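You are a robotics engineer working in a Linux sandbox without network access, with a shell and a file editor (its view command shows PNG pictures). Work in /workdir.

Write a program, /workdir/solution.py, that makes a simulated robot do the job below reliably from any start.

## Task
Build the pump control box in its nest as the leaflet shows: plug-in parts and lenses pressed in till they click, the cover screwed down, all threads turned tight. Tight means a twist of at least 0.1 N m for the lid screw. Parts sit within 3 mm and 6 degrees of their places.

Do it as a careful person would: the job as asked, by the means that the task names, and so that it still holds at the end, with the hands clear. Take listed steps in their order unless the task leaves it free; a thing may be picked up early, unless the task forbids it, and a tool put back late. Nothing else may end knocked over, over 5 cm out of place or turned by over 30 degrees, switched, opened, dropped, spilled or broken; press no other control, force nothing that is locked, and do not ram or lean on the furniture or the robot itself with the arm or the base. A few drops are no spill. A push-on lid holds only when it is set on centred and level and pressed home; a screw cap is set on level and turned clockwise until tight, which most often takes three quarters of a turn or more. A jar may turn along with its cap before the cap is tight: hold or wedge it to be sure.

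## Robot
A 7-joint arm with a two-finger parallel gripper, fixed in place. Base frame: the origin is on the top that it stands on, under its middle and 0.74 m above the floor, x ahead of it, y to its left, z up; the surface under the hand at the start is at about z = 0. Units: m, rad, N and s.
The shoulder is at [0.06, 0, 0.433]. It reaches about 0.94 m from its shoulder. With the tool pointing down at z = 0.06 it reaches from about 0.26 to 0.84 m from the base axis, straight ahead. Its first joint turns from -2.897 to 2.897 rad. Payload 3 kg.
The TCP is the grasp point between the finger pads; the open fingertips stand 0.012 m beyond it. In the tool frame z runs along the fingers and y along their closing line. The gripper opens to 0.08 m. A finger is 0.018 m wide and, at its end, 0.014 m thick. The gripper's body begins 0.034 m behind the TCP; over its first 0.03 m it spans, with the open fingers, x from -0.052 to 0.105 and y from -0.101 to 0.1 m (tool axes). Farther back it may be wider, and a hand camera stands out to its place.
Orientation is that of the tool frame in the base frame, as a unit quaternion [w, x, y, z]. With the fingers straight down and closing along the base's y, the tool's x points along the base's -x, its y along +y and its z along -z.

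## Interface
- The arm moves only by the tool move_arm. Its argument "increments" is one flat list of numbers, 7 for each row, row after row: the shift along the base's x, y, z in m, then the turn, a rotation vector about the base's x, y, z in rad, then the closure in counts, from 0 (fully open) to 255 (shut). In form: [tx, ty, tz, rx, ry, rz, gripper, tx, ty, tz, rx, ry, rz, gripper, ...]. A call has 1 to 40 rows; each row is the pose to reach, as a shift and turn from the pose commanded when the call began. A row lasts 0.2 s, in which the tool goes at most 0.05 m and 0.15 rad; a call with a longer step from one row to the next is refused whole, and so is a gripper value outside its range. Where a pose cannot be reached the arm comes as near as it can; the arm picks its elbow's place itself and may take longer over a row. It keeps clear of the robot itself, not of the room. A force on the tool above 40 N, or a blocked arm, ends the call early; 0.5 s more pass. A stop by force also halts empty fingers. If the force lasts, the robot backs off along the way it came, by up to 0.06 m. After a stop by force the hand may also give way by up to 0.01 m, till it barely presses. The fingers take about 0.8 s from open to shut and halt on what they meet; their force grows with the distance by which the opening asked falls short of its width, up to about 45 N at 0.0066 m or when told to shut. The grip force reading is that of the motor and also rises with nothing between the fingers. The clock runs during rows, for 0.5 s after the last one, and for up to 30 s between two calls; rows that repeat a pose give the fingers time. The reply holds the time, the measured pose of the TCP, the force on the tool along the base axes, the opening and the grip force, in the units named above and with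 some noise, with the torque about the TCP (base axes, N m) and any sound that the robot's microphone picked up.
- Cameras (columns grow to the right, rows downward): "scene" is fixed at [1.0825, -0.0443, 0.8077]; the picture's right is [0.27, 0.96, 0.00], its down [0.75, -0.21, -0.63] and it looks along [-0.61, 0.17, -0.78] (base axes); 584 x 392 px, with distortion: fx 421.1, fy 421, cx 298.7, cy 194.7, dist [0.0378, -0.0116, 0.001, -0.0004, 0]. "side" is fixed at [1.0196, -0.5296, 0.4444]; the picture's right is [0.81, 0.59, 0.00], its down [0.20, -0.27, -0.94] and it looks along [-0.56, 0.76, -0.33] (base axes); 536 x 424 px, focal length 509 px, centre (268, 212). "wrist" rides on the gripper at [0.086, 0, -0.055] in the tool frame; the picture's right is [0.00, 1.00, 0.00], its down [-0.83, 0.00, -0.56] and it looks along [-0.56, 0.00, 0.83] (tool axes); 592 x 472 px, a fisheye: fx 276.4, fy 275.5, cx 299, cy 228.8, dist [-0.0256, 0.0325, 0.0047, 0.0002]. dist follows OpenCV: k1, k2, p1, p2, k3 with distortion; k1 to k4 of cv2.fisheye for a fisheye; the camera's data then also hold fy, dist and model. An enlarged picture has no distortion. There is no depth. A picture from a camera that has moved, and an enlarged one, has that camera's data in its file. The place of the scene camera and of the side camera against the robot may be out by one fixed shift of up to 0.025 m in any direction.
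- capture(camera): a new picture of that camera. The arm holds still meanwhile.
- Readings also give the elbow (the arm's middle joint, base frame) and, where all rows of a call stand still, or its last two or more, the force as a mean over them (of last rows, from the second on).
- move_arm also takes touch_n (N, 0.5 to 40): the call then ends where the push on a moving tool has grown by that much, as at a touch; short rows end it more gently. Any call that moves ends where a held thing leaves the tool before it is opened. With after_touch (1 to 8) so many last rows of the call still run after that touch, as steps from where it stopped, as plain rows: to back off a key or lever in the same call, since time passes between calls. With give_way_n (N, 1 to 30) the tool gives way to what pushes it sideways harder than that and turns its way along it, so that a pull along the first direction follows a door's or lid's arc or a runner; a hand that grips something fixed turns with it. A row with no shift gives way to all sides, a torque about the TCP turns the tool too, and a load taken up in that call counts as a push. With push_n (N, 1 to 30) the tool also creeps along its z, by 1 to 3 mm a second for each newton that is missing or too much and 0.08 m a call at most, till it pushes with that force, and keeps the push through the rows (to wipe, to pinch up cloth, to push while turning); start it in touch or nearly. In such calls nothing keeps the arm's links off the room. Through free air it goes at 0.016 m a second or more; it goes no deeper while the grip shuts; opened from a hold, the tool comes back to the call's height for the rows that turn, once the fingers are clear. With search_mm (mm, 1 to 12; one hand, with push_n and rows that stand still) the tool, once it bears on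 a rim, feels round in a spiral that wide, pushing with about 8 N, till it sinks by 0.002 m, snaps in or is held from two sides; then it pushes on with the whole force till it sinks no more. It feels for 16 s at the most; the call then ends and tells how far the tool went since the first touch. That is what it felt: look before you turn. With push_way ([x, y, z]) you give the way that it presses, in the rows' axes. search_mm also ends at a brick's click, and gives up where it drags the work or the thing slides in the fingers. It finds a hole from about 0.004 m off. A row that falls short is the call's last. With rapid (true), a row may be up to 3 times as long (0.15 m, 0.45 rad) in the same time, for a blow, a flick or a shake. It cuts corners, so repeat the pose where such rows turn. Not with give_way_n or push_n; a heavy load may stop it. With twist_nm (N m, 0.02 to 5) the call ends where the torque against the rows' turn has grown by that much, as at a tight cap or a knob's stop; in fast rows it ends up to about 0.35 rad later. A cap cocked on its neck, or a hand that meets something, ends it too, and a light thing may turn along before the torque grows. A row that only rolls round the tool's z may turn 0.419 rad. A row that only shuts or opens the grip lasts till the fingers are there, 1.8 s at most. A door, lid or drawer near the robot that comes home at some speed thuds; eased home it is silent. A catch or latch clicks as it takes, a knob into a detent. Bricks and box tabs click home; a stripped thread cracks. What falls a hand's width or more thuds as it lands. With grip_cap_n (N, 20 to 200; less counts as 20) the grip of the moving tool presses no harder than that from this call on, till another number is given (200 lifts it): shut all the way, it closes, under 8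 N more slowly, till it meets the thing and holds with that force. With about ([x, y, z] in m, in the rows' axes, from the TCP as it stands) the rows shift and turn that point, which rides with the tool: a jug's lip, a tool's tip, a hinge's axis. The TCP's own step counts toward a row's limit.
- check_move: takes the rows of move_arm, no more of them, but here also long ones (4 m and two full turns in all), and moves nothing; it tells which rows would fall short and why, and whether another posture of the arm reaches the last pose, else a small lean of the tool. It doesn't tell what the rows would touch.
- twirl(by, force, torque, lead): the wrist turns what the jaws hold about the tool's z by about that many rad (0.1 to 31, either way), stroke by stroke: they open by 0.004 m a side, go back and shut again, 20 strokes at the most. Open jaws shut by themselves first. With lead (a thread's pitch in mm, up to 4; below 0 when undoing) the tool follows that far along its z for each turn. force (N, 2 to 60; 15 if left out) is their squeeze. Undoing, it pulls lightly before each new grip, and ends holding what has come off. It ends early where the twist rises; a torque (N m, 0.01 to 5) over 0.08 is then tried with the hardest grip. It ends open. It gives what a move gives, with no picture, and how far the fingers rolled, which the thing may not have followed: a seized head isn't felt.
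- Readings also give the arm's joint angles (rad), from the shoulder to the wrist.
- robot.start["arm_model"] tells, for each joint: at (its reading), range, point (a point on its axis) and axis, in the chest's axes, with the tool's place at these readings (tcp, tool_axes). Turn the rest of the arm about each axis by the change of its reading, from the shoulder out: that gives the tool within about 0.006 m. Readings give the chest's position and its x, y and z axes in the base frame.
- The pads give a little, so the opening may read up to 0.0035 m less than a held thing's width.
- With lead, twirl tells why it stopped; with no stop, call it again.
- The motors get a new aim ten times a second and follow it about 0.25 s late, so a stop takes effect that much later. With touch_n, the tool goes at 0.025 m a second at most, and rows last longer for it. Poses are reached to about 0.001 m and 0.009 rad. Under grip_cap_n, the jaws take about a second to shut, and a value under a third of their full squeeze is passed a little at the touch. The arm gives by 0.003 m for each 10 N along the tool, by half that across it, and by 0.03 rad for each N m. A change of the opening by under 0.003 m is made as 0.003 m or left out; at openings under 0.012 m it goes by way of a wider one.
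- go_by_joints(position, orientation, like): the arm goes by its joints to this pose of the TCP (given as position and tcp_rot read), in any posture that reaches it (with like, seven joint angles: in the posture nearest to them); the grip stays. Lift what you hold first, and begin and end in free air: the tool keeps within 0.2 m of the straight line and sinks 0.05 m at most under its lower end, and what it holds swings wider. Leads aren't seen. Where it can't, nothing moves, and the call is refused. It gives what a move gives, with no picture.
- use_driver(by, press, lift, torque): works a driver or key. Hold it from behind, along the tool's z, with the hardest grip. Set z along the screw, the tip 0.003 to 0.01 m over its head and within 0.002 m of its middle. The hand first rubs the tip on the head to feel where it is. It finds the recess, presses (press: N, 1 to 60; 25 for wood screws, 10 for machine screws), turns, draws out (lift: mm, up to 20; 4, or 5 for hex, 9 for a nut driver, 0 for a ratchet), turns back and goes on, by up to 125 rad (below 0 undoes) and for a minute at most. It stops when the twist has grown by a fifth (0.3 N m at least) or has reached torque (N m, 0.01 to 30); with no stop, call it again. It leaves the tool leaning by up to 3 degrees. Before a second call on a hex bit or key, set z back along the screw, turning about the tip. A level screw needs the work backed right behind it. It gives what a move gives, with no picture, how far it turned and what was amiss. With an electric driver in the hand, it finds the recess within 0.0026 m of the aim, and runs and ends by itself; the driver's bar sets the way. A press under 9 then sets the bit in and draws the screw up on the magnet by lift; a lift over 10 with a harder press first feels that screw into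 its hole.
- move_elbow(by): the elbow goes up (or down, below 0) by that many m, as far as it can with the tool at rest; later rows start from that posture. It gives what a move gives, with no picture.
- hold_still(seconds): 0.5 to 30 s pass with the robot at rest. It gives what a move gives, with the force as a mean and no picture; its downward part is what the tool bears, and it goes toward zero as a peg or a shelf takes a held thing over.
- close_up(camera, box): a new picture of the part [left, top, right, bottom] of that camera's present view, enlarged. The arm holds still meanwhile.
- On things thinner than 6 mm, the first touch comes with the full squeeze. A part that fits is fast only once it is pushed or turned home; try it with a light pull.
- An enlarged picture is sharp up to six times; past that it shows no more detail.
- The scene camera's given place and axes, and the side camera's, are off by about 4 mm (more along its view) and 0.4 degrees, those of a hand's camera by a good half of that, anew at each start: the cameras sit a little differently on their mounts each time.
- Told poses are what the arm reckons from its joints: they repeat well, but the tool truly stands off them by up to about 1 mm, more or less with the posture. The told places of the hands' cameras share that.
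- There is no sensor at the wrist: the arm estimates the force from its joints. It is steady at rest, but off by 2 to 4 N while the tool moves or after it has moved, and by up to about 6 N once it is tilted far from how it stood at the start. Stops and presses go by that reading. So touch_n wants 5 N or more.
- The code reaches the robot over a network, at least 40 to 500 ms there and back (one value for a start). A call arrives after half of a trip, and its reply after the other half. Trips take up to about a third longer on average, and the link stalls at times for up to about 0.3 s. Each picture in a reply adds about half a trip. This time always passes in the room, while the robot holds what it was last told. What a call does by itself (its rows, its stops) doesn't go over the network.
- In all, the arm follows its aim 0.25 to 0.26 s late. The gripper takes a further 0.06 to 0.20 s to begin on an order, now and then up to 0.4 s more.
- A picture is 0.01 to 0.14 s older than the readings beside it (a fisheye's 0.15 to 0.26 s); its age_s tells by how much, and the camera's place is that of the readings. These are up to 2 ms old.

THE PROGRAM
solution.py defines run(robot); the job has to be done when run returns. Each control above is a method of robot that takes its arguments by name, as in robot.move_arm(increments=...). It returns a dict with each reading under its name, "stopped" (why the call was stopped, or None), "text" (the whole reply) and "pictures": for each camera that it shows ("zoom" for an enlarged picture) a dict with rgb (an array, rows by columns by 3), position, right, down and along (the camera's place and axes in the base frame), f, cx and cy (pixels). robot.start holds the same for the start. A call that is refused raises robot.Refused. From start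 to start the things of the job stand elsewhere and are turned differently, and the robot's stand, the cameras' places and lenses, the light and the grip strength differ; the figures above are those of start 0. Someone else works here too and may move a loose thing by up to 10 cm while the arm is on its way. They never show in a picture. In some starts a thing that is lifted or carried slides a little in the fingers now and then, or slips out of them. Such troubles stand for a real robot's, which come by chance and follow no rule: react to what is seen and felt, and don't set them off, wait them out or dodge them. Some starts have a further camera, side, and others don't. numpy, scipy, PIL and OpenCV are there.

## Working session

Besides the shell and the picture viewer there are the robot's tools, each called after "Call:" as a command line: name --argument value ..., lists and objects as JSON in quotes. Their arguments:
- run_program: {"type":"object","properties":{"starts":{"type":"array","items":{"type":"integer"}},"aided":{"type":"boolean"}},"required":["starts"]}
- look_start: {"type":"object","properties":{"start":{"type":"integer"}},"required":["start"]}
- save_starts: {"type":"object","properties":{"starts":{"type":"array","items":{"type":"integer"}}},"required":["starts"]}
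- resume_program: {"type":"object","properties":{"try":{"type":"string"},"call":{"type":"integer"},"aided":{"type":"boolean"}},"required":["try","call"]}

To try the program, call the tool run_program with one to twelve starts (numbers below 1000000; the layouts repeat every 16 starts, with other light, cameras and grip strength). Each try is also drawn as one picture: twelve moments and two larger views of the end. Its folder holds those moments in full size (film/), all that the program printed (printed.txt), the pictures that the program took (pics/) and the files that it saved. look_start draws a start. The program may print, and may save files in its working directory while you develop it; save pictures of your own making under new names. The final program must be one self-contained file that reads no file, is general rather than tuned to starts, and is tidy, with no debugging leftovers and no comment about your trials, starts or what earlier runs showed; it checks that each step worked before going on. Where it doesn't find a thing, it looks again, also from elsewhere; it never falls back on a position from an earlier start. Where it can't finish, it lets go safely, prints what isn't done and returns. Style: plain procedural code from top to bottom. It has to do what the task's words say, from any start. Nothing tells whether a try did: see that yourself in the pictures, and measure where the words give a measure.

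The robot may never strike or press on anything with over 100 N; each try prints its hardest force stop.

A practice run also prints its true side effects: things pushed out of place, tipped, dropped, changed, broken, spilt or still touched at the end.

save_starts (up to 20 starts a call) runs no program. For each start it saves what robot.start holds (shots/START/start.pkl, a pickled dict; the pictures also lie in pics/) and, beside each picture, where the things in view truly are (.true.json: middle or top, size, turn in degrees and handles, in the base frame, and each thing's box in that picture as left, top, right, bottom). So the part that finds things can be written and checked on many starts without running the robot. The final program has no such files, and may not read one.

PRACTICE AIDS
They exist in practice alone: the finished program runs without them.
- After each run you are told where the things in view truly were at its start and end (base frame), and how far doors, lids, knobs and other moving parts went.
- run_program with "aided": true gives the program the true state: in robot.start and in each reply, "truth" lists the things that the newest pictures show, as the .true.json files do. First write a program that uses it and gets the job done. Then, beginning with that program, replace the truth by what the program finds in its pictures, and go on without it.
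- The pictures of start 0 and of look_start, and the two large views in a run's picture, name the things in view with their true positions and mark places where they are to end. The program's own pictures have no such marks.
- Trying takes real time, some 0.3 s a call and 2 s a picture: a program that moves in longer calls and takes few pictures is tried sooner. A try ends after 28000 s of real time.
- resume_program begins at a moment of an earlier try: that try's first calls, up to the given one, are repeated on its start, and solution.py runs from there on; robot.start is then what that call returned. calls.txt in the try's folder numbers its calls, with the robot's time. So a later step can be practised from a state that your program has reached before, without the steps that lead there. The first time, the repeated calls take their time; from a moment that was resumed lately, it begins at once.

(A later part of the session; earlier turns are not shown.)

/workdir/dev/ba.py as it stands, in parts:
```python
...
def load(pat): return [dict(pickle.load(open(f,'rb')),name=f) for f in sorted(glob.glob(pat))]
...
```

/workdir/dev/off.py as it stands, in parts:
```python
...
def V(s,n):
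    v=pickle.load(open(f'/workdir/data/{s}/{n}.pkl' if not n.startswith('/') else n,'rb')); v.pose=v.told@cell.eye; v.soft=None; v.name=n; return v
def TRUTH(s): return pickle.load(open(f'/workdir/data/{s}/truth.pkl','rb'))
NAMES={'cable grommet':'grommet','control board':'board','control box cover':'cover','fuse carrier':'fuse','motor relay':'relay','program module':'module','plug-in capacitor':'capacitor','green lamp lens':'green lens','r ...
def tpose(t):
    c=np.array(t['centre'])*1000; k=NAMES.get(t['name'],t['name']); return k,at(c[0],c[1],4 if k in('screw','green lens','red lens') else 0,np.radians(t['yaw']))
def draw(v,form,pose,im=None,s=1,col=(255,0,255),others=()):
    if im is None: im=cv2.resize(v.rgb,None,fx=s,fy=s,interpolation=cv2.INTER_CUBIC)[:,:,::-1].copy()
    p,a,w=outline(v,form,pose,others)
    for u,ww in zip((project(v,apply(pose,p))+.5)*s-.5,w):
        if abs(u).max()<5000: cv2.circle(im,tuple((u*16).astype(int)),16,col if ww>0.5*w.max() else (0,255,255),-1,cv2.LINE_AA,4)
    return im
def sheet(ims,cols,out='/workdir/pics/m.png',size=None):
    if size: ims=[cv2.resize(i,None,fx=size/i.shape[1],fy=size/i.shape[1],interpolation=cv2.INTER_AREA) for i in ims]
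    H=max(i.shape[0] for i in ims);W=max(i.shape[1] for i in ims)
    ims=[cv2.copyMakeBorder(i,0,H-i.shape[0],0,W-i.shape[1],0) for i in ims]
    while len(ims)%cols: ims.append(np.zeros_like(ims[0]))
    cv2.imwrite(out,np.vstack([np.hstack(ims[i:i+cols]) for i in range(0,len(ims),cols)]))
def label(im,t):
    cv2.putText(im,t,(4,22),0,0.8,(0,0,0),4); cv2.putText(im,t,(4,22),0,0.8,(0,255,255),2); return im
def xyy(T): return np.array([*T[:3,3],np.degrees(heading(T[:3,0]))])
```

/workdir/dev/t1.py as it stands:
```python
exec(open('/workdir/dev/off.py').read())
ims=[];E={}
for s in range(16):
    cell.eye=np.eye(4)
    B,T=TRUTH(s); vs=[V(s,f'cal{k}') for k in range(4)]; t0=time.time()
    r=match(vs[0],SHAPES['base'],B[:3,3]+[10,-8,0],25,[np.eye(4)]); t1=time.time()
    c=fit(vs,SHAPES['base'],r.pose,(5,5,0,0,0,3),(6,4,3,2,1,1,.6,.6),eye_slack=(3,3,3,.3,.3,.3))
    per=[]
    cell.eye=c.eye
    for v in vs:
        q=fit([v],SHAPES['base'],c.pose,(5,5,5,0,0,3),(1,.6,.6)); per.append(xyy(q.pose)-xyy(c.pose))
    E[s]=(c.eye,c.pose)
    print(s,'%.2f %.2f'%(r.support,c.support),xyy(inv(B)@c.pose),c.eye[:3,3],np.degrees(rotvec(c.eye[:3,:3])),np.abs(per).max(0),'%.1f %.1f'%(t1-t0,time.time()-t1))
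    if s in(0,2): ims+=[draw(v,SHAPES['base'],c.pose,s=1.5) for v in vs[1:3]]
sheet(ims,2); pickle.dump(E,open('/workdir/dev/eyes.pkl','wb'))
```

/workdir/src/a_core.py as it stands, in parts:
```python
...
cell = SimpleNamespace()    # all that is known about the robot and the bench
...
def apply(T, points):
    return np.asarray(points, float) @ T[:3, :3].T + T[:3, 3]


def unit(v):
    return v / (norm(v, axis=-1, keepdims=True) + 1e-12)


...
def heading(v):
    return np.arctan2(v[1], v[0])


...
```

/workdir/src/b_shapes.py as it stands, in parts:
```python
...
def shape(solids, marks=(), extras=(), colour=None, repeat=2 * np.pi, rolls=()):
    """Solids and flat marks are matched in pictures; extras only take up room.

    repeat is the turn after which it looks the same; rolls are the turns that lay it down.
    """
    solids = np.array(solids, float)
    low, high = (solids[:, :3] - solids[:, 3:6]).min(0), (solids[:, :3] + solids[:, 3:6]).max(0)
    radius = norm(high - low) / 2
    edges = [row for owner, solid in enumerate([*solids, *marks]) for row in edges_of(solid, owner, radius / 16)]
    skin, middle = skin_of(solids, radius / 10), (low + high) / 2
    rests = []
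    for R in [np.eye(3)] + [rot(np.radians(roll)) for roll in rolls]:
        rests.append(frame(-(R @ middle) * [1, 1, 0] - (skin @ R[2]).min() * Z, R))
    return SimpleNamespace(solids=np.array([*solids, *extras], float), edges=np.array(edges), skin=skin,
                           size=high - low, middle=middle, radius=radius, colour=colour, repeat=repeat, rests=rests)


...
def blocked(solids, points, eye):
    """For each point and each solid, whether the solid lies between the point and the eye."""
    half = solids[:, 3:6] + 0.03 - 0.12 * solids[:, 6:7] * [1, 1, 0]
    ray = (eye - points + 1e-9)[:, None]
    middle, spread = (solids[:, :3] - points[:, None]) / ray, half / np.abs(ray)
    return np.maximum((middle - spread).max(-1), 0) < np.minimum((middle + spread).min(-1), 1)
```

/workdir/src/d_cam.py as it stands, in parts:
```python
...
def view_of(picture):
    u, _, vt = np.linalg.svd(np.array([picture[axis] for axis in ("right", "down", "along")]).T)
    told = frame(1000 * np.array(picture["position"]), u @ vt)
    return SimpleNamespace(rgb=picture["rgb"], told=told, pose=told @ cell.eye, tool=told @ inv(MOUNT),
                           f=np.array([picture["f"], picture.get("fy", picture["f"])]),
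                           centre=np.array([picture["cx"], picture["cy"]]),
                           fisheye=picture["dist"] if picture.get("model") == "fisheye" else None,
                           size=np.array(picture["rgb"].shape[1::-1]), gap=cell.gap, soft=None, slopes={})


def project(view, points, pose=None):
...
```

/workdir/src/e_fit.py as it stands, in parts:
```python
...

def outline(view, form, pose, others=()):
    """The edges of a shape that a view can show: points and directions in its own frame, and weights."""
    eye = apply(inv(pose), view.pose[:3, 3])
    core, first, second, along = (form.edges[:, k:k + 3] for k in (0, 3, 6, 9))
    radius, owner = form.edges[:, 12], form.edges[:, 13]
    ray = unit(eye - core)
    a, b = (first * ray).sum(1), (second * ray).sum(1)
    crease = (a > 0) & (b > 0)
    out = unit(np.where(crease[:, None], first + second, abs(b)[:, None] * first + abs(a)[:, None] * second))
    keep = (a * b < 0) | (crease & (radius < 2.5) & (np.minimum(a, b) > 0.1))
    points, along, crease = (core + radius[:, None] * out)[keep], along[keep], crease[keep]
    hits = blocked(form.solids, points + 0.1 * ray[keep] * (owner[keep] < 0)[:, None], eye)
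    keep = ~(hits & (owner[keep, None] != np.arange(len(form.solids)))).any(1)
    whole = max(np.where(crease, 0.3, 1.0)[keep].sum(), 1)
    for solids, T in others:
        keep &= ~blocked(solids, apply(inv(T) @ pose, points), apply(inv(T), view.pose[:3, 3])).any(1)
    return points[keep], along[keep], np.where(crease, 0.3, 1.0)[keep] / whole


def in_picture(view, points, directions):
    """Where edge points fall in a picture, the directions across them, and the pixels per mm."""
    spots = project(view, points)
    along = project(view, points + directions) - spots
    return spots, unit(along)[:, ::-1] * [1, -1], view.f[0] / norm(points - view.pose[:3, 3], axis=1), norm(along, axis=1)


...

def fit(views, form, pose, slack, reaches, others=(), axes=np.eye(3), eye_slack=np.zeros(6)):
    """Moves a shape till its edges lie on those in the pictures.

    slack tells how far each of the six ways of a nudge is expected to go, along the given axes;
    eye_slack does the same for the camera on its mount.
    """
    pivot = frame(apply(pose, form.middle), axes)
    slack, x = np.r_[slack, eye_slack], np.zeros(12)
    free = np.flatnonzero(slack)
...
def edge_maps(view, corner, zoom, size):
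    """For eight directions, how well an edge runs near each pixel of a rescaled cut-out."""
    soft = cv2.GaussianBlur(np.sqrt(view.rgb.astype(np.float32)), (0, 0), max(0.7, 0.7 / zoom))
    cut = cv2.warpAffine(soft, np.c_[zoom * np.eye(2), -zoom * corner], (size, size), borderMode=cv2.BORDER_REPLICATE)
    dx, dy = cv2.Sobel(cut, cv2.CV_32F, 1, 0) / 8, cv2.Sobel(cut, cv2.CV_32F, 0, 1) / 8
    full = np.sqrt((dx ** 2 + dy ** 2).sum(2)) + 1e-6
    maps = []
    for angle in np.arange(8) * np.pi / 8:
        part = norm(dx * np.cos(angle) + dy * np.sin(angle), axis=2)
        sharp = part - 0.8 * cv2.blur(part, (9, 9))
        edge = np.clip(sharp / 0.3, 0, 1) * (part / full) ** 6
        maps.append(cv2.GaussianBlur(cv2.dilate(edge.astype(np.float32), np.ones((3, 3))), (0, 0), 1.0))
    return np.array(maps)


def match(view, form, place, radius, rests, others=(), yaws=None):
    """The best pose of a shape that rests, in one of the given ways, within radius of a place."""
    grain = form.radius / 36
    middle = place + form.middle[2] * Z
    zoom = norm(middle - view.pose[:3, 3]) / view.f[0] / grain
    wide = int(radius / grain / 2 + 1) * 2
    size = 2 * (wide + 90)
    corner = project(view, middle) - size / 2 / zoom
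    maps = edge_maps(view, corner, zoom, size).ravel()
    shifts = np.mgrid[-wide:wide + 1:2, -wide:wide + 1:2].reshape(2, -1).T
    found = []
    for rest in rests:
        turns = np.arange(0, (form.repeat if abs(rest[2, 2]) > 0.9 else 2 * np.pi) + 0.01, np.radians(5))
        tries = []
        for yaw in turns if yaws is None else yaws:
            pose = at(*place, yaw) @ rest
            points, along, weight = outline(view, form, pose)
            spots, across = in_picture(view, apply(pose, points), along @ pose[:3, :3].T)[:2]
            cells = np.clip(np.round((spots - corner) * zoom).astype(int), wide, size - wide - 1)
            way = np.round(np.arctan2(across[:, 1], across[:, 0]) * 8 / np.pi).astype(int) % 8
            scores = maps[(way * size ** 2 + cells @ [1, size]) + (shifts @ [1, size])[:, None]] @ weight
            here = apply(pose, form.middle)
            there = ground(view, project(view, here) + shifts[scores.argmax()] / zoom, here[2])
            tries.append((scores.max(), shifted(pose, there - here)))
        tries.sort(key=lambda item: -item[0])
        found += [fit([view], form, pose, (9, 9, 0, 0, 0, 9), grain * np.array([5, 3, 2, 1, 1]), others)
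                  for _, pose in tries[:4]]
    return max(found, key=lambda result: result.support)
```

View /workdir/pics/m.png

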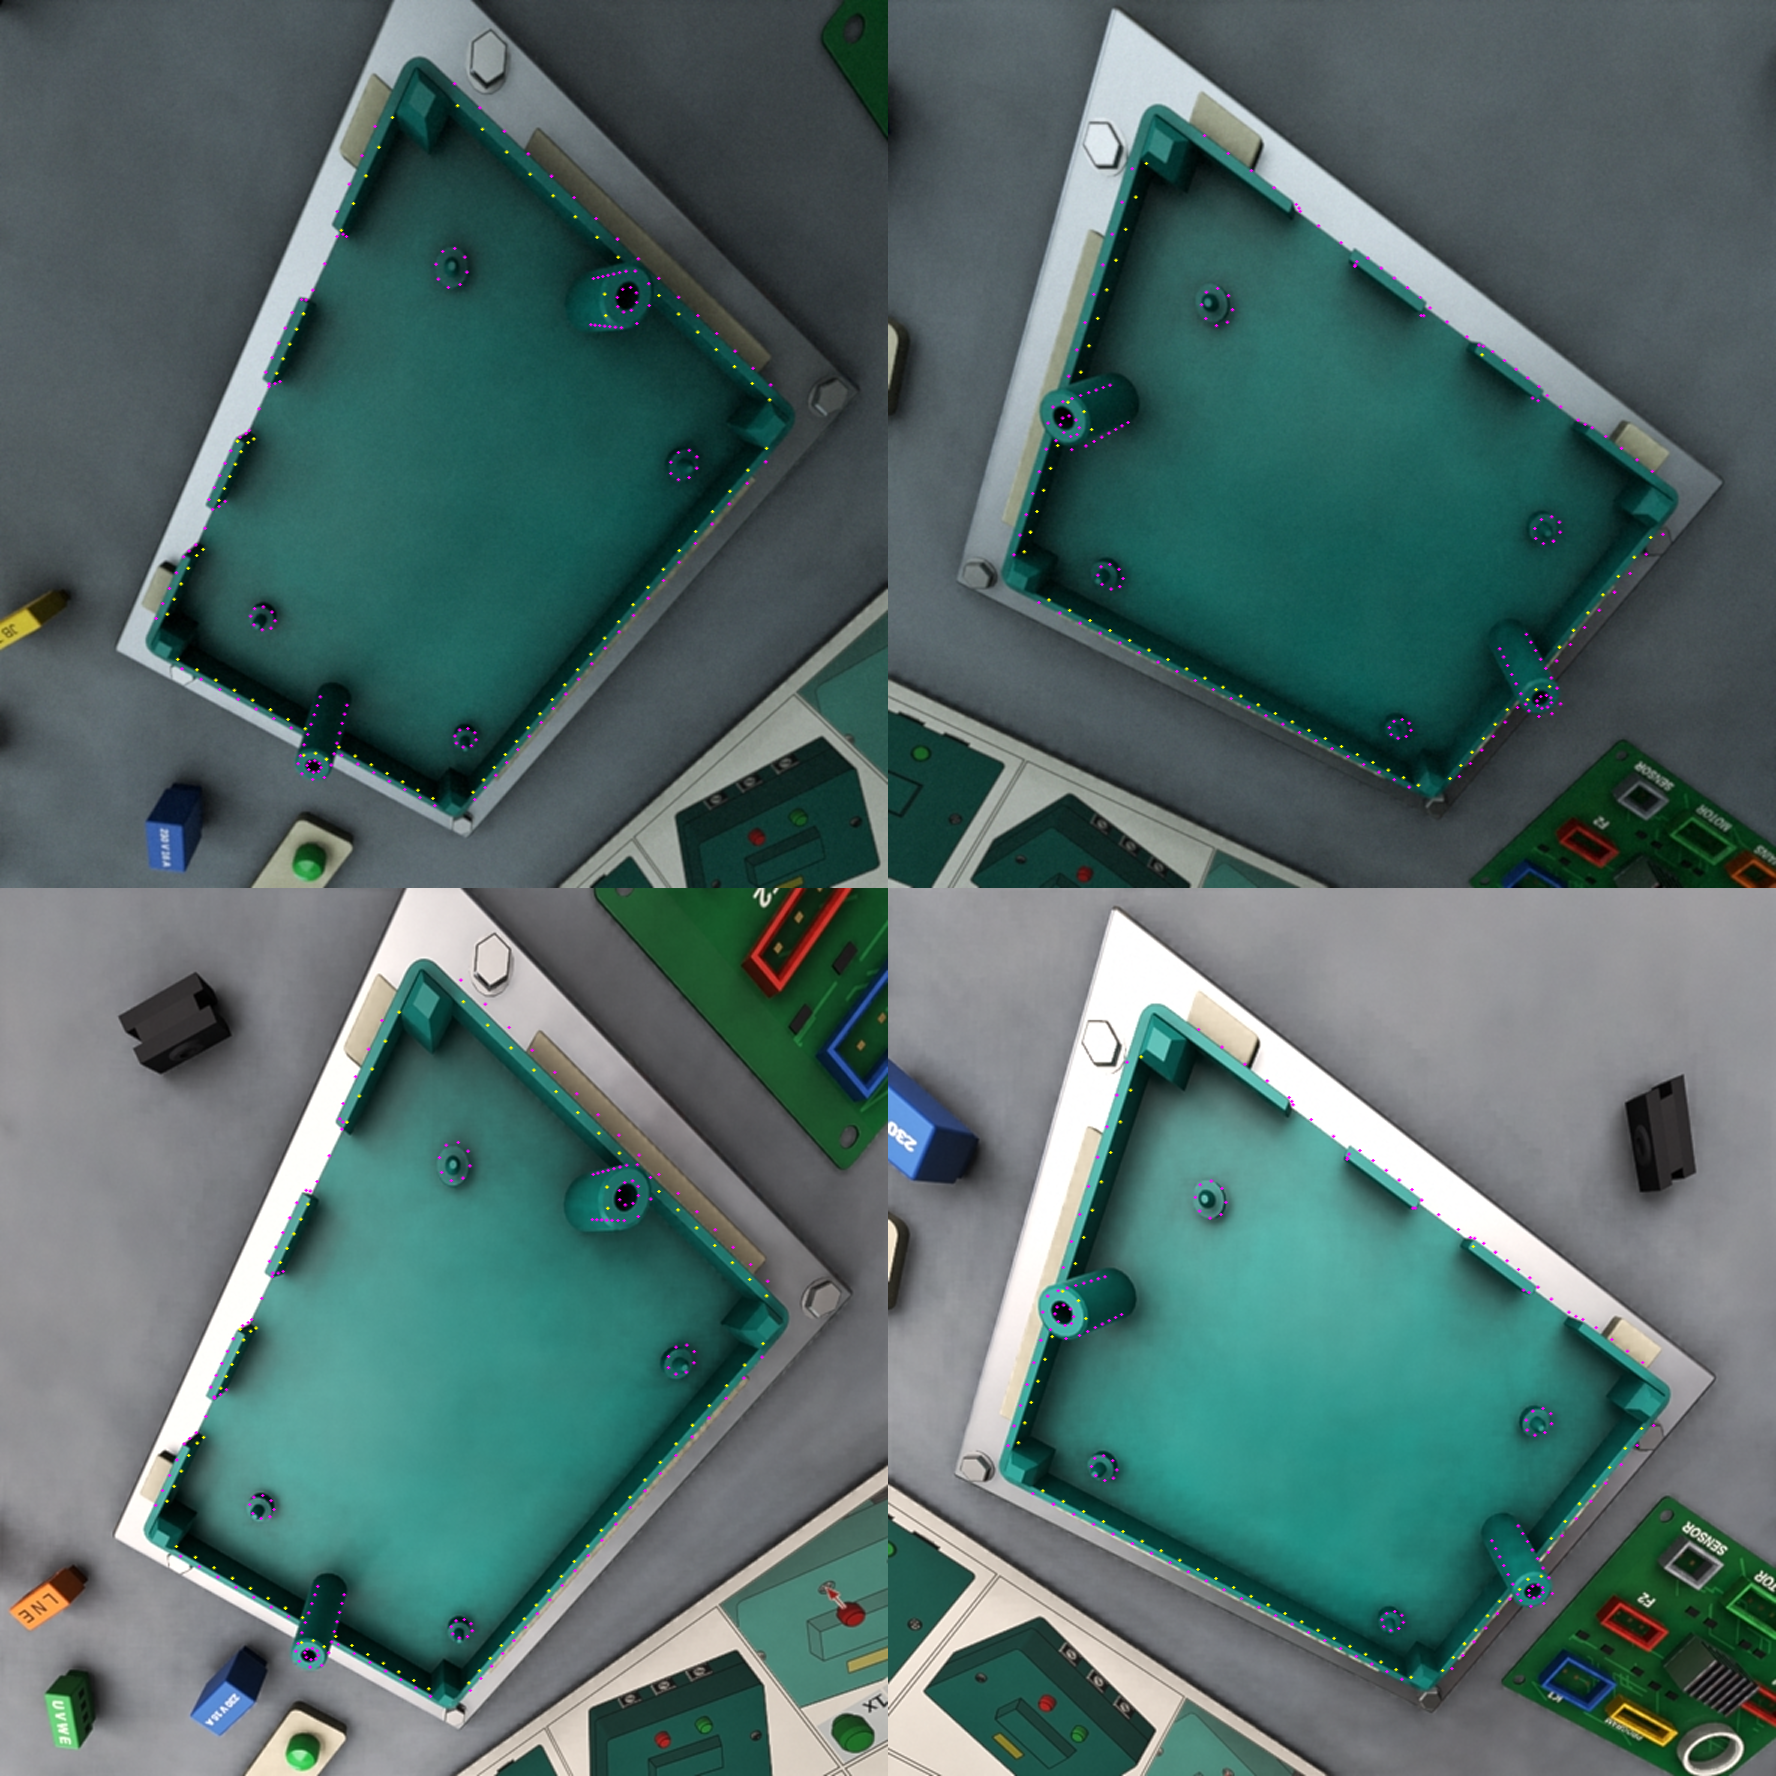

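```bash
cd /workdir && cat > dev/hue.py <<'E'
exec(open('/workdir/dev/off.py').read())
from collections import defaultdict
D=defaultdict(list); EY=pickle.load(open('/workdir/dev/eyes.pkl','rb'))
for s in range(16):
    B,T=TRUTH(s); cell.eye=np.eye(4)
    def sample(v,k,P):
        f=SHAPES[k]; m=np.zeros(v.rgb.shape[:2],np.uint8); cv2.fillConvexPoly(m,cv2.convexHull(project(v,apply(P,f.skin)).astype(np.int32)),1)
        m=cv2.erode(m,np.ones((15,15))); rgb=v.rgb.astype(np.float32)
        flat=rgb.reshape(-1,3); sat=1-flat.min(1)/(flat.max(1)+1); g=np.median(flat[(sat<.35)&(flat.max(1)>40)],0)
        px=rgb[m>0]/g
        if len(px)<20: return
        hsv=cv2.cvtColor(px[None],cv2.COLOR_RGB2HSV)[0]; ok=hsv[:,1]>0.35
        h=hsv[ok,0] if ok.sum()>10 else np.array([0.]); h=np.where(h>300,h-360,h)
        D[k].append([*np.percentile(h,[5,50,95]),*np.percentile(hsv[:,1],[25,50,75]),*np.percentile(hsv[:,2],[10,50,90])])
    for t in T:
        k,P=tpose(t)
        if k not in SHAPES: continue
        for f in glob.glob(f"/workdir/data/{s}/z?_{t['name'].replace(' ','-')}_{t['centre'][0]*1000:.0f}.pkl"): sample(V(s,f),k,P)
        if k in('board','cover'): sample(V(s,'st1' if k=='board' else 'st0'),k,P)
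    sample(V(s,'cal1'),'base',B)
for k,a in D.items():
    a=np.array(a); print(k,len(a)); print('   min',a.min(0)); print('   max',a.max(0))
print({(t['name'],tuple(t['size'])) for s in range(16) for t in TRUTH(s)[1] if max(t['size'])>0.06})
for s in range(16):
    B,T=TRUTH(s); print(s,[(t['name'][:8],apply(inv(B),np.array(t['centre'])*1000).round(0),t['yaw']) for t in T if NAMES.get(t['name'],t['name']) not in SHAPES])
E
python3 dev/hue.py
```

```text
grommet 44
   min [-60.     0.     0.     0.03   0.06   0.07   0.06   0.23   0.27]
   max [167.14 207.42 297.86   0.08   0.11   0.15   0.32   0.38   0.72]
board 16
   min [ 13.22 131.46 148.41   0.36   0.53   0.67   0.3    0.42   0.7 ]
   max [ 21.09 135.9  197.23   0.59   0.71   0.79   0.4    0.58   0.93]
cover 16
   min [168.37 171.61 172.82   0.62   0.69   0.75   0.46   0.8    1.05]
   max [171.5  176.01 179.46   0.7    0.76   0.81   0.72   0.97   1.25]
mains plug 16
   min [14.09 19.04 21.95  0.42  0.64  0.65  0.32  1.21  1.76]
   max [22.48 28.77 30.23  0.77  0.8   0.85  0.86  2.15  2.25]
motor plug 16
   min [118.43 123.96 126.55   0.21   0.45   0.47   0.16   0.41   1.45]
   max [124.8  127.81 132.25   0.5    0.56   0.58   1.54   1.63   2.23]
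sensor plug 16
   min [0.   0.   0.   0.01 0.02 0.02 0.25 0.55 1.28]
   max [0.   0.   0.   0.03 0.05 0.06 0.68 1.67 1.76]
fuse 32
   min [-0.79  2.59  3.78  0.19  0.58  0.63  0.39  0.62  1.51]
   max [2.72 4.15 6.21 0.73 0.75 0.79 1.82 2.03 2.52]
relay 16
   min [211.58 212.75 220.52   0.46   0.5    0.51   0.38   0.66   1.42]
   max [219.44 221.37 225.71   0.66   0.69   0.75   1.48   1.85   1.94]
module 16
   min [32.89 40.8  46.29  0.31  0.67  0.73  0.51  1.    1.75]
   max [40.66 50.43 51.37  0.79  0.83  0.85  1.1   2.35  2.46]
capacitor 16
   min [0.   0.   0.   0.   0.01 0.06 0.57 1.23 1.73]
   max [26.6  37.83 42.31  0.15  0.16  0.17  1.18  2.28  2.37]
green lens 16
   min [107.63 127.99 130.75   0.32   0.64   0.77   0.51   0.93   1.54]
   max [124.77 130.4  132.25   0.58   0.74   0.81   0.91   1.63   1.94]
red lens 16
   min [0.97 1.9  6.14 0.58 0.75 0.86 0.86 1.57 1.73]
   max [ 2.    2.52 15.33  0.74  0.83  0.91  1.51  1.85  2.13]
screw 16
   min [0.   0.   0.   0.03 0.08 0.13 0.47 0.92 1.42]
   max [37.24 38.39 53.28  0.13  0.26  0.29  0.66  1.21  1.73]
base 16
   min [165.31 169.76 172.25   0.47   0.56   0.63   0.4    0.92   1.11]
   max [169.3  171.26 174.39   0.54   0.62   0.69   0.46   0.99   1.21]
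{('control board', (0.15, 0.114, 0.028)), ('control box cover', (0.2, 0.152, 0.058))}
0 []
1 []
2 []
3 []
4 []
5 []
6 []
7 []
8 []
9 []
10 []
11 []
12 []
13 []
14 []
15 []
```

```bash
cd /workdir && python3 - <<'E'
s=open('src/e_fit.py').read()
a=s.index('def outline'); b=s.index('def fit(')
new='''HUES = {"red": (3, 9), "orange": (23, 9), "yellow": (44, 11), "green": (125, 22), "teal": (171, 12), "blue": (218, 22)}


def ramp(values, none, full):
    return np.clip((values - none) / (full - none), 0, 1)


def tint(view, colour):
    """How surely each pixel has a colour, from 0 to 1."""
    if colour not in view.tints:
        balanced = (cv2.GaussianBlur(view.rgb.astype(float), (0, 0), 0.7) / cell.grey).astype(np.float32)
        hue, saturation, value = cv2.split(cv2.cvtColor(balanced, cv2.COLOR_RGB2HSV))
        if colour in HUES:
            middle, spread = HUES[colour]
            off = np.abs((hue - middle + 180) % 360 - 180)
            sure = ramp(saturation, 0.2, 0.45) * ramp(off, spread + 5, spread) * ramp(value, 8, 16)
        elif colour == "black":
            usual = cv2.medianBlur(cv2.resize(view.rgb[..., 1], (64, 64), interpolation=cv2.INTER_AREA), 31)
            sure = ramp(value / (cv2.resize(usual, view.size) + 1.0), 0.7, 0.45) * ramp(saturation * value, 30, 20)
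        else:
            sure = ramp(saturation, 0.4, 0.25)
        view.tints[colour] = sure.astype(np.float32)
    return view.tints[colour]


def outline(view, form, pose, others=()):
    """The edges of a shape that a view can show, as points in the shape's frame and in the picture."""
    eye = apply(inv(pose), view.pose[:3, 3])
    core, first, second, along = (form.edges[:, k:k + 3] for k in (0, 3, 6, 9))
    radius, owner = form.edges[:, 12], form.edges[:, 13]
    ray = unit(eye - core)
    a, b = (first * ray).sum(1), (second * ray).sum(1)
    crease = (a > 0) & (b > 0)
    out = unit(np.where(crease[:, None], first + second, abs(b)[:, None] * first + abs(a)[:, None] * second))
    points = core + radius[:, None] * out + 0.1 * ray * (owner < 0)[:, None]
    keep = np.flatnonzero((a * b < 0) | (crease & (radius < 2.5) & (np.minimum(a, b) > 0.1)))
    keep = keep[~(blocked(form.solids, points[keep], eye) & (owner[keep, None] != np.arange(len(form.solids)))).any(1)]
    beside = points[keep] + 0.5 * out[keep]
    outer = ~blocked(form.body, beside - 300 * ray[keep], eye).any(1) & (owner[keep] >= 0) & ~crease[keep]
    spots, ahead, aside = project(view, apply(pose, [points[keep], points[keep] + along[keep], beside]))
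    across = unit(ahead - spots)[:, ::-1] * [1, -1]
    scale = view.f[0] / norm(points[keep] - eye, axis=1)
    weight = np.where(crease[keep], 0.3, 1.0) * np.clip(norm(ahead - spots, axis=1) / scale, 0.1, 1)
    seen = ((spots > 4) & (spots < view.size - 5)).all(1)
    for solids, T in others:
        seen &= ~blocked(solids, apply(inv(T) @ pose, points[keep]), apply(inv(T), view.pose[:3, 3])).any(1)
    across *= np.where((across * (aside - spots)).sum(1, keepdims=True) < 0, -1, 1)
    return SimpleNamespace(points=points[keep][seen], spots=spots[seen], across=across[seen], scale=scale[seen],
                           outer=outer[seen], weight=weight[seen] / max(weight.sum(), 1))


def trace(view, form, pose, reach, others=()):
    """Looks across each edge of a shape, reach mm to either side, for the edge in the picture."""
    edge = outline(view, form, pose, others)
    if len(edge.points) < 5:
        return None
    span = max(2.0, reach * np.median(edge.scale))
    steps = np.arange(-np.ceil(span) - 2.5, np.ceil(span) + 2.6, 0.5)
    line = edge.spots[:, None] + steps[:, None] * edge.across[:, None]
    grids = [(line + aside * edge.across[:, None, ::-1] * [1, -1]).astype(np.float32) for aside in range(-2, 3)]
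    light, colour = (np.mean([cv2.remap(layer, grid, None, cv2.INTER_LINEAR, borderMode=cv2.BORDER_REPLICATE)
                              for grid in grids], 0) for layer in (view.soft, tint(view, form.colour)))
    slope, steps = norm(light[:, 5:-3] - light[:, 3:-5], axis=2), steps[5:-5]
    left, middle, right = slope[:, :-2], slope[:, 1:-1], slope[:, 2:]
    peaks = middle * ((middle >= left) & (middle > right))
    leaves = ramp(colour[:, :-10] - colour[:, 10:], 0.1, 0.6) * edge.outer[:, None]
    best = np.arange(len(line)), (np.sqrt(peaks) * (0.15 + leaves) * np.exp(-(steps / span) ** 2)).argmax(1)
    offset = steps[best[1]] + 0.25 * (left - right)[best] / np.minimum((left - 2 * middle + right)[best], -1e-3)
    strength = ramp(peaks[best], 0.1, 0.3)
    close = np.exp(-(offset / np.maximum(1.0, (0.35 + form.radius / 200) * edge.scale)) ** 2)
    return SimpleNamespace(view=view, points=edge.points, spots=edge.spots + offset[:, None] * edge.across,
                           across=edge.across / edge.scale[:, None],
                           weight=edge.weight * strength * (1 + min(reach, 3) * leaves[best]),
                           shown=edge.weight.sum(), support=edge.weight @ (strength * close) / edge.weight.sum())


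'''
s=s[:a]+new+s[b:]
s=s.replace('''            points, along, weight = outline(view, form, pose)
            spots, across = in_picture(view, apply(pose, points), along @ pose[:3, :3].T)[:2]
            cells = np.clip(np.round((spots - corner) * zoom).astype(int), wide, size - wide - 1)
            way = np.round(np.arctan2(across[:, 1], across[:, 0]) * 8 / np.pi).astype(int) % 8
            scores = maps[(way * size ** 2 + cells @ [1, size]) + (shifts @ [1, size])[:, None]] @ weight
''','''            edge = outline(view, form, pose)
            cells = np.clip(np.round((edge.spots - corner) * zoom).astype(int), wide, size - wide - 1)
            way = np.round(heading(edge.across.T) * 8 / np.pi).astype(int) % 8
            scores = maps[(way * size ** 2 + cells @ [1, size]) + (shifts @ [1, size])[:, None]] @ edge.weight
''')
s=s.replace("soft = cv2.GaussianBlur(np.sqrt(view.rgb.astype(np.float32)), (0, 0), max(0.7, 0.7 / zoom))","soft = cv2.GaussianBlur(view.soft, (0, 0), 0.6 / zoom)")
open('src/e_fit.py','w').write(s)
s=open('src/b_shapes.py').read()
s=s.replace("return SimpleNamespace(solids=np.array([*solids, *extras], float), edges=np.array(edges), skin=skin,\n                           size=high - low,","return SimpleNamespace(body=solids, solids=np.array([*solids, *extras], float), edges=np.array(edges), skin=skin,\n                           size=high - low,")
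open('src/b_shapes.py','w').write(s)
s=open('src/d_cam.py').read()
s=s.replace("gap=cell.gap, soft=None, slopes={})","gap=cell.gap, tints={},\n                           soft=cv2.GaussianBlur(np.sqrt(picture[\"rgb\"].astype(np.float32)), (0, 0), 0.8))")
open('src/d_cam.py','w').write(s)
s=open('dev/off.py').read()
s=s.replace("v.soft=None;","v.soft=cv2.GaussianBlur(np.sqrt(v.rgb.astype(np.float32)),(0,0),0.8); v.tints={};")
s=s.replace("""    p,a,w=outline(v,form,pose,others)
    for u,ww in zip((project(v,apply(pose,p))+.5)*s-.5,w):
        if abs(u).max()<5000: cv2.circle(im,tuple((u*16).astype(int)),16,col if ww>0.5*w.max() else (0,255,255),-1,cv2.LINE_AA,4)""","""    e=outline(v,form,pose,others)
    for u,o in zip((e.spots+.5)*s-.5,e.outer):
        cv2.circle(im,tuple((u*16).astype(int)),16,col if o else (0,255,255),-1,cv2.LINE_AA,4)""")
s+='''
def balance(s):
    flat=V(s,'sw2').rgb.reshape(-1,3).astype(float); plain=flat[(flat.min(1)>0.65*flat.max(1))&(flat.max(1)>50)&(flat.max(1)<245)]
    cell.grey=np.median(plain/plain[:,1:2],0)
'''
open('dev/off.py','w').write(s)
E
sed -i 's/    cell.eye=np.eye(4)$/    cell.eye=np.eye(4); balance(s)/' dev/t1.py; python3 dev/t1.py
```

```text
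0 0.67 0.87 [ 0.57  0.18  0.   -0.31] [ 0.85  1.74 -0.72] [-0.1  -0.03  0.31] [0.08 0.21 0.35 0.25] 0.2 0.2
1 0.72 0.84 [-0.89 -1.49  0.   -0.38] [-0.91  1.26 -1.23] [-0.22  0.05  0.08] [0.09 0.11 0.44 0.2 ] 0.2 0.2
2 0.51 0.80 [-0.5   0.03  0.   -0.22] [ 1.47 -3.21 -4.48] [-1.    0.09  0.  ] [0.25 0.26 0.46 0.25] 0.2 0.2
3 0.74 0.87 [ 0.39 -0.9   0.    0.07] [0.57 0.09 1.78] [-0.04  0.11  0.15] [0.4  0.05 0.47 0.18] 0.2 0.1
4 0.81 0.89 [-0.05 -1.05  0.   -0.1 ] [-0.33  0.46 -0.37] [-0.15  0.21  0.16] [0.12 0.12 0.42 0.19] 0.2 0.2
5 0.51 0.88 [-0.14  0.38  0.   -0.07] [ 0.17 -2.06  3.51] [-0.41  0.07 -0.19] [0.15 0.18 0.4  0.08] 0.2 0.2
6 0.71 0.82 [-0.21  0.    0.   -0.19] [4.17 1.81 2.24] [ 0.33 -0.27 -0.3 ] [0.33 0.14 0.47 0.21] 0.2 0.1
7 0.86 0.84 [-1.18 -0.09  0.   -0.45] [-0.51 -1.1  -0.34] [-0.23  0.21  0.14] [0.17 0.06 0.11 0.52] 0.2 0.2
8 0.83 0.80 [-0.63  3.3   0.   -1.15] [-1.38 -2.41 -1.27] [-0.61  0.64  0.41] [0.68 0.37 1.25 0.21] 0.2 0.2
9 0.67 0.88 [ 0.    0.74  0.   -0.06] [ 1.29  0.69 -1.63] [-0.2   0.1   0.18] [0.09 0.07 0.35 0.16] 0.2 0.2
10 0.68 0.81 [ 0.11 -0.35  0.   -0.21] [-3.68 -0.27 -2.69] [-0.06  0.32  0.23] [0.53 0.22 0.43 0.21] 0.2 0.2
11 0.73 0.87 [-1.    0.56  0.   -0.17] [-0.65  0.63 -1.37] [-0.13 -0.03 -0.01] [0.07 0.06 0.74 0.23] 0.2 0.1
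12 0.84 0.88 [ 0.42  1.2   0.   -0.04] [ 1.89 -1.43 -0.33] [-0.04  0.02  0.02] [0.07 0.08 0.31 0.06] 0.2 0.1
13 0.45 0.87 [-0.82 -0.38  0.   -0.24] [-0.9  -0.22 -4.06] [-0.2   0.15  0.21] [0.11 0.26 0.34 0.01] 0.2 0.2
14 0.75 0.83 [-0.17 -1.16  0.   -0.1 ] [-3.02 -1.21 -1.38] [-0.38  0.44  0.2 ] [0.5  0.29 0.64 0.21] 0.2 0.2
15 0.55 0.80 [-2.1   4.01  0.   -1.21] [ 2.17 -2.26 -3.67] [-0.74 -0.22 -0.21] [0.29 0.67 0.34 0.15] 0.2 0.2
```

View /workdir/pics/m.png

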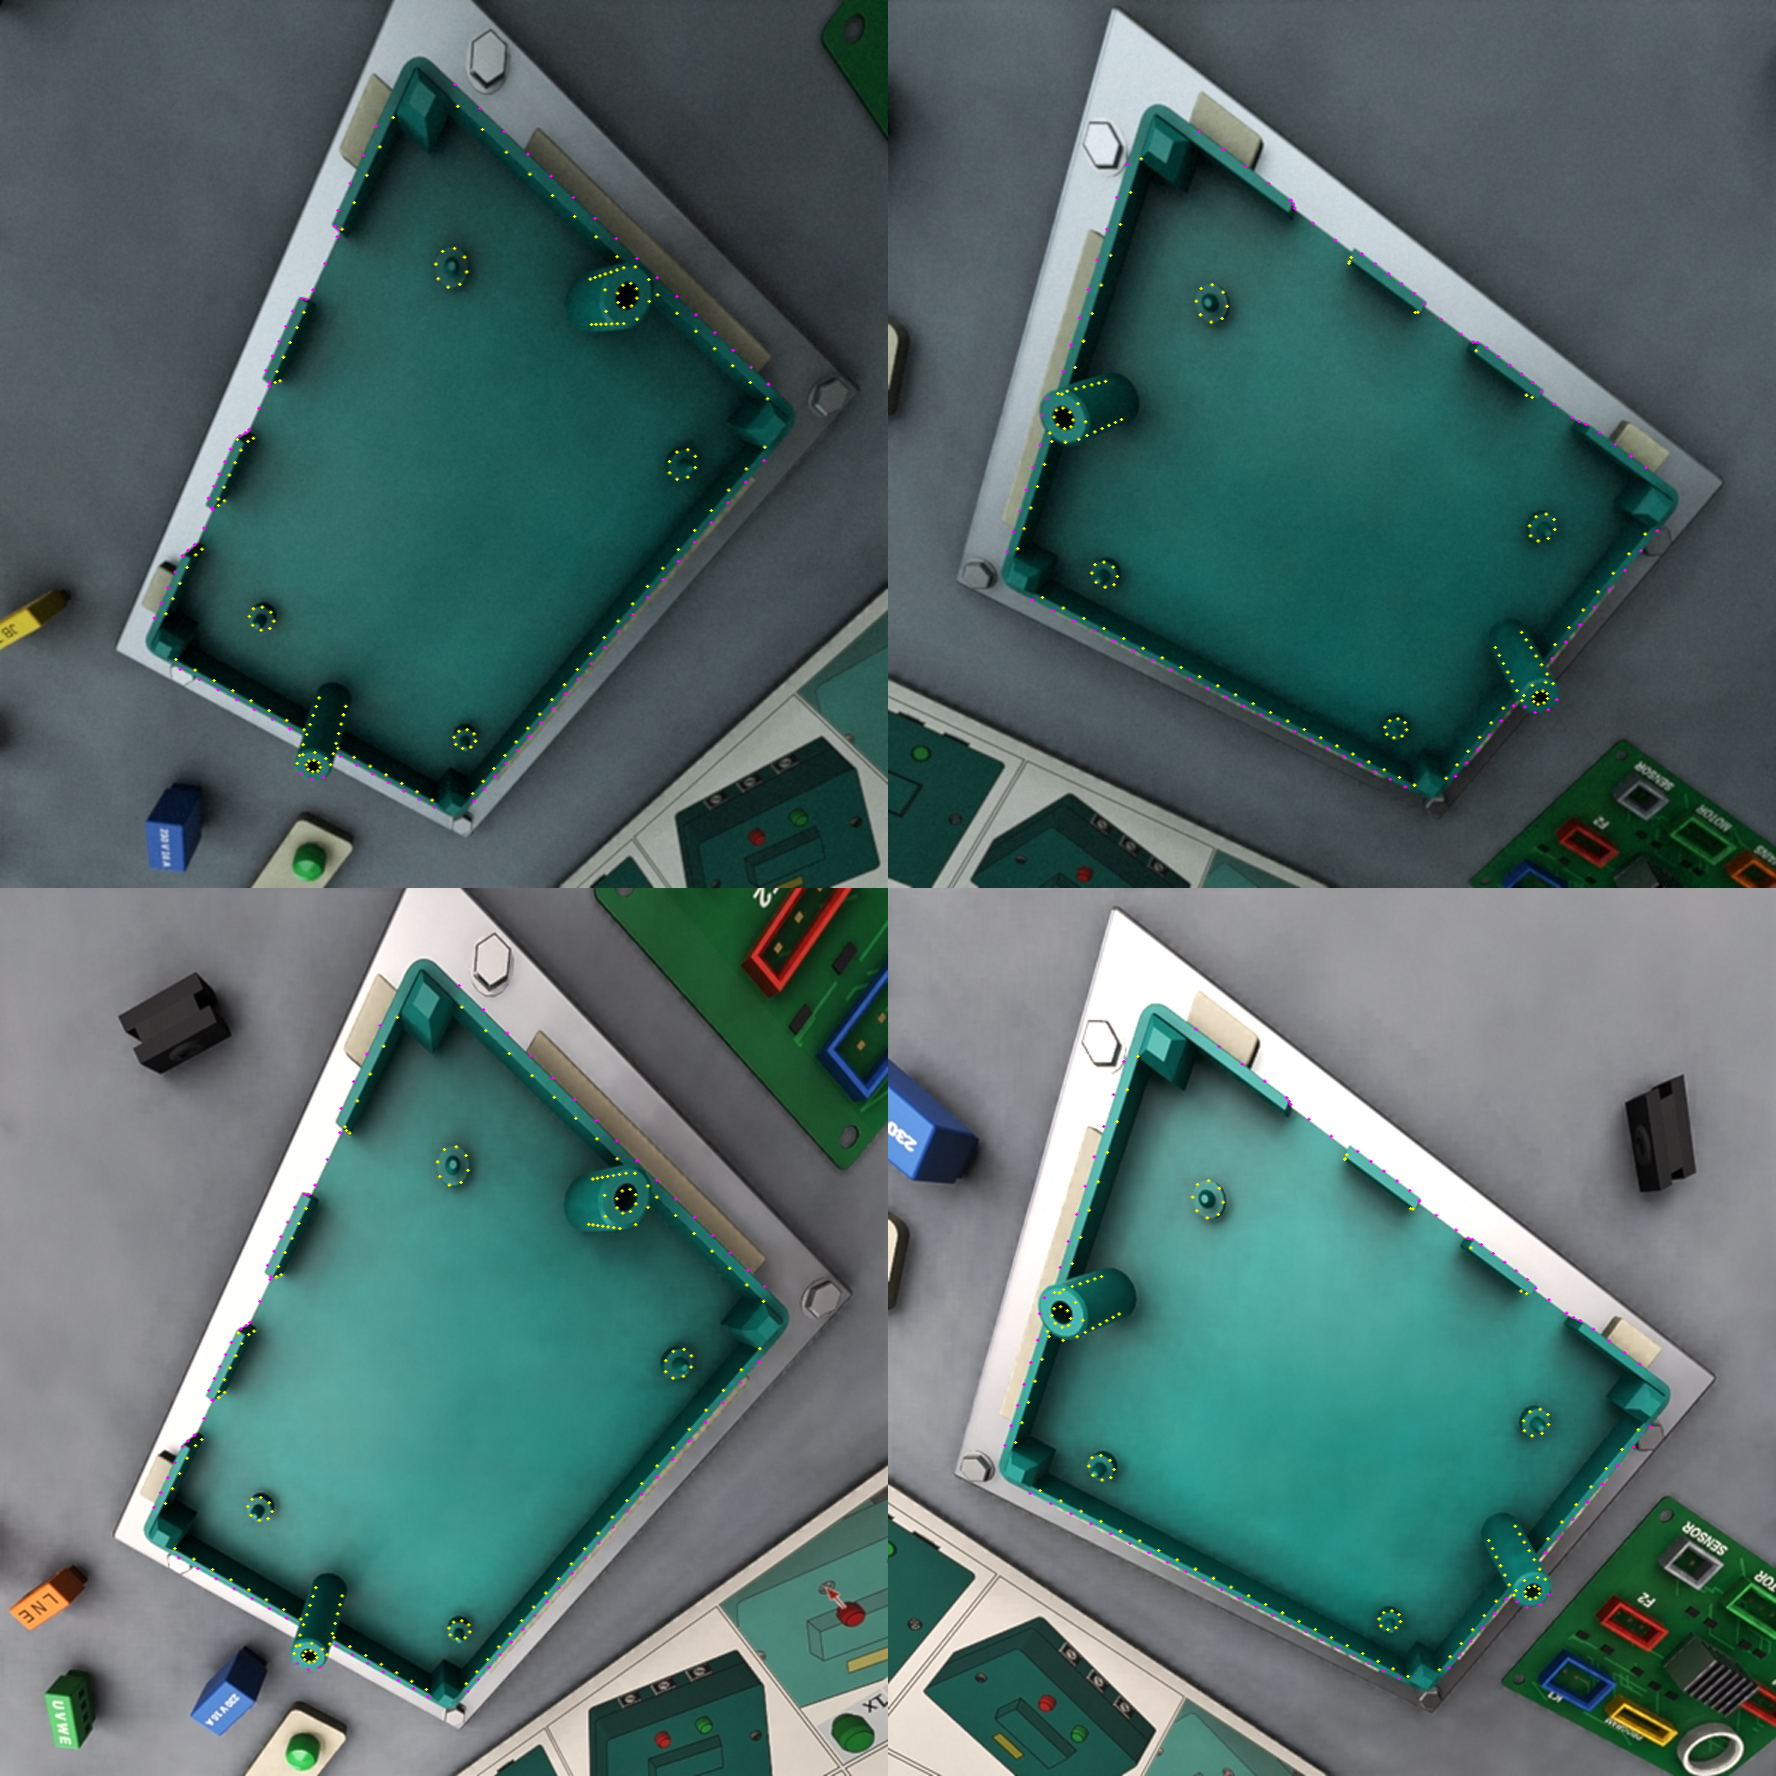

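```bash
cd /workdir && cat > dev/t2.py <<'E'
exec(open('/workdir/dev/off.py').read())
from collections import defaultdict
D=defaultdict(list); EY=pickle.load(open('/workdir/dev/eyes.pkl','rb')); ims=[]
rng=np.random.default_rng(0)
for s in range(16):
    B,T=TRUTH(s); cell.eye=EY[s][0]; balance(s)
    for t in T:
        k,P=tpose(t); f=SHAPES[k]
        fs=glob.glob(f"/workdir/data/{s}/z?_{t['name'].replace(' ','-')}_{t['centre'][0]*1000:.0f}.pkl")
        if k in('board','cover'): fs=['st1' if k=='board' else 'st0']
        if k in ('screw','green lens','red lens'): continue
        for n in fs:
            v=V(s,n); t0=time.time(); seed=P[:3,3]+[*rng.uniform(-6,6,2),0]
            rs=[match(v,f,seed,10 if f.radius<50 else 25,[r]) for r in f.rests]; r=rs[0]
            e=xyy(inv(P)@r.pose); rep=np.degrees(f.repeat); e[3]=(e[3]+rep/2)%rep-rep/2 if rep else 0
            D[k].append([*e[[0,1,3]],r.support,r.support-max([q.support for q in rs[1:]]+[0]),time.time()-t0])
            if s in(0,2) or abs(e[:2]).max()>2.5 or r.support<.6: ims.append(label(draw(v,f,r.pose),f'{s} '+' '.join('%.2f'%q.support for q in rs)))
for k,a in D.items():
    a=np.array(a); print(k.ljust(12),len(a),'min',a.min(0),'max',a.max(0)[:4],'mean',a.mean(0))
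sheet(ims[:30],6,size=330)
E
python3 dev/t2.py
```

```text
grommet      44 min [-4.11 -3.12 -0.8   0.6   0.11  0.26] max [2.03 2.09 0.34 0.95] mean [-0.67 -0.47 -0.23  0.87  0.36  0.29]
board        16 min [-0.96 -2.75 -0.71  0.65  0.65  0.15] max [3.46 2.64 0.26 0.82] mean [ 0.75  0.01 -0.11  0.74  0.74  0.17]
cover        16 min [-2.06 -2.82 -0.44  0.6   0.6   0.09] max [2.26 1.74 0.46 0.81] mean [-0.09  0.44 -0.09  0.71  0.71  0.1 ]
mains plug   16 min [-1.31 -2.09 -0.89  0.71  0.03  0.28] max [2.27 1.71 0.36 0.93] mean [ 0.26  0.18 -0.25  0.84  0.18  0.32]
motor plug   16 min [-1.9  -1.32 -0.92  0.67  0.11  0.28] max [2.62 2.08 0.31 0.93] mean [ 0.19  0.18 -0.2   0.85  0.19  0.32]
sensor plug  16 min [-0.91 -1.16 -1.97  0.73  0.09  0.28] max [2.21 2.17 0.33 0.91] mean [ 0.48  0.56 -0.33  0.81  0.2   0.32]
fuse         32 min [-1.94 -2.14 -1.71  0.62  0.07  0.26] max [2.9  2.22 0.35 0.96] mean [ 0.49  0.38 -0.23  0.85  0.2   0.32]
relay        16 min [-2.19 -1.16 -0.56  0.77  0.09  0.27] max [2.35 2.62 0.75 0.96] mean [0.24 0.57 0.1  0.85 0.21 0.32]
module       16 min [-1.23 -1.31 -0.96  0.59  0.02  0.28] max [1.84 3.46 0.71 0.96] mean [ 0.45  0.41 -0.09  0.86  0.18  0.31]
capacitor    16 min [-1.53 -2.4   0.    0.73  0.16  0.12] max [1.18 1.88 0.   0.92] mean [0.03 0.17 0.   0.82 0.26 0.13]
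```

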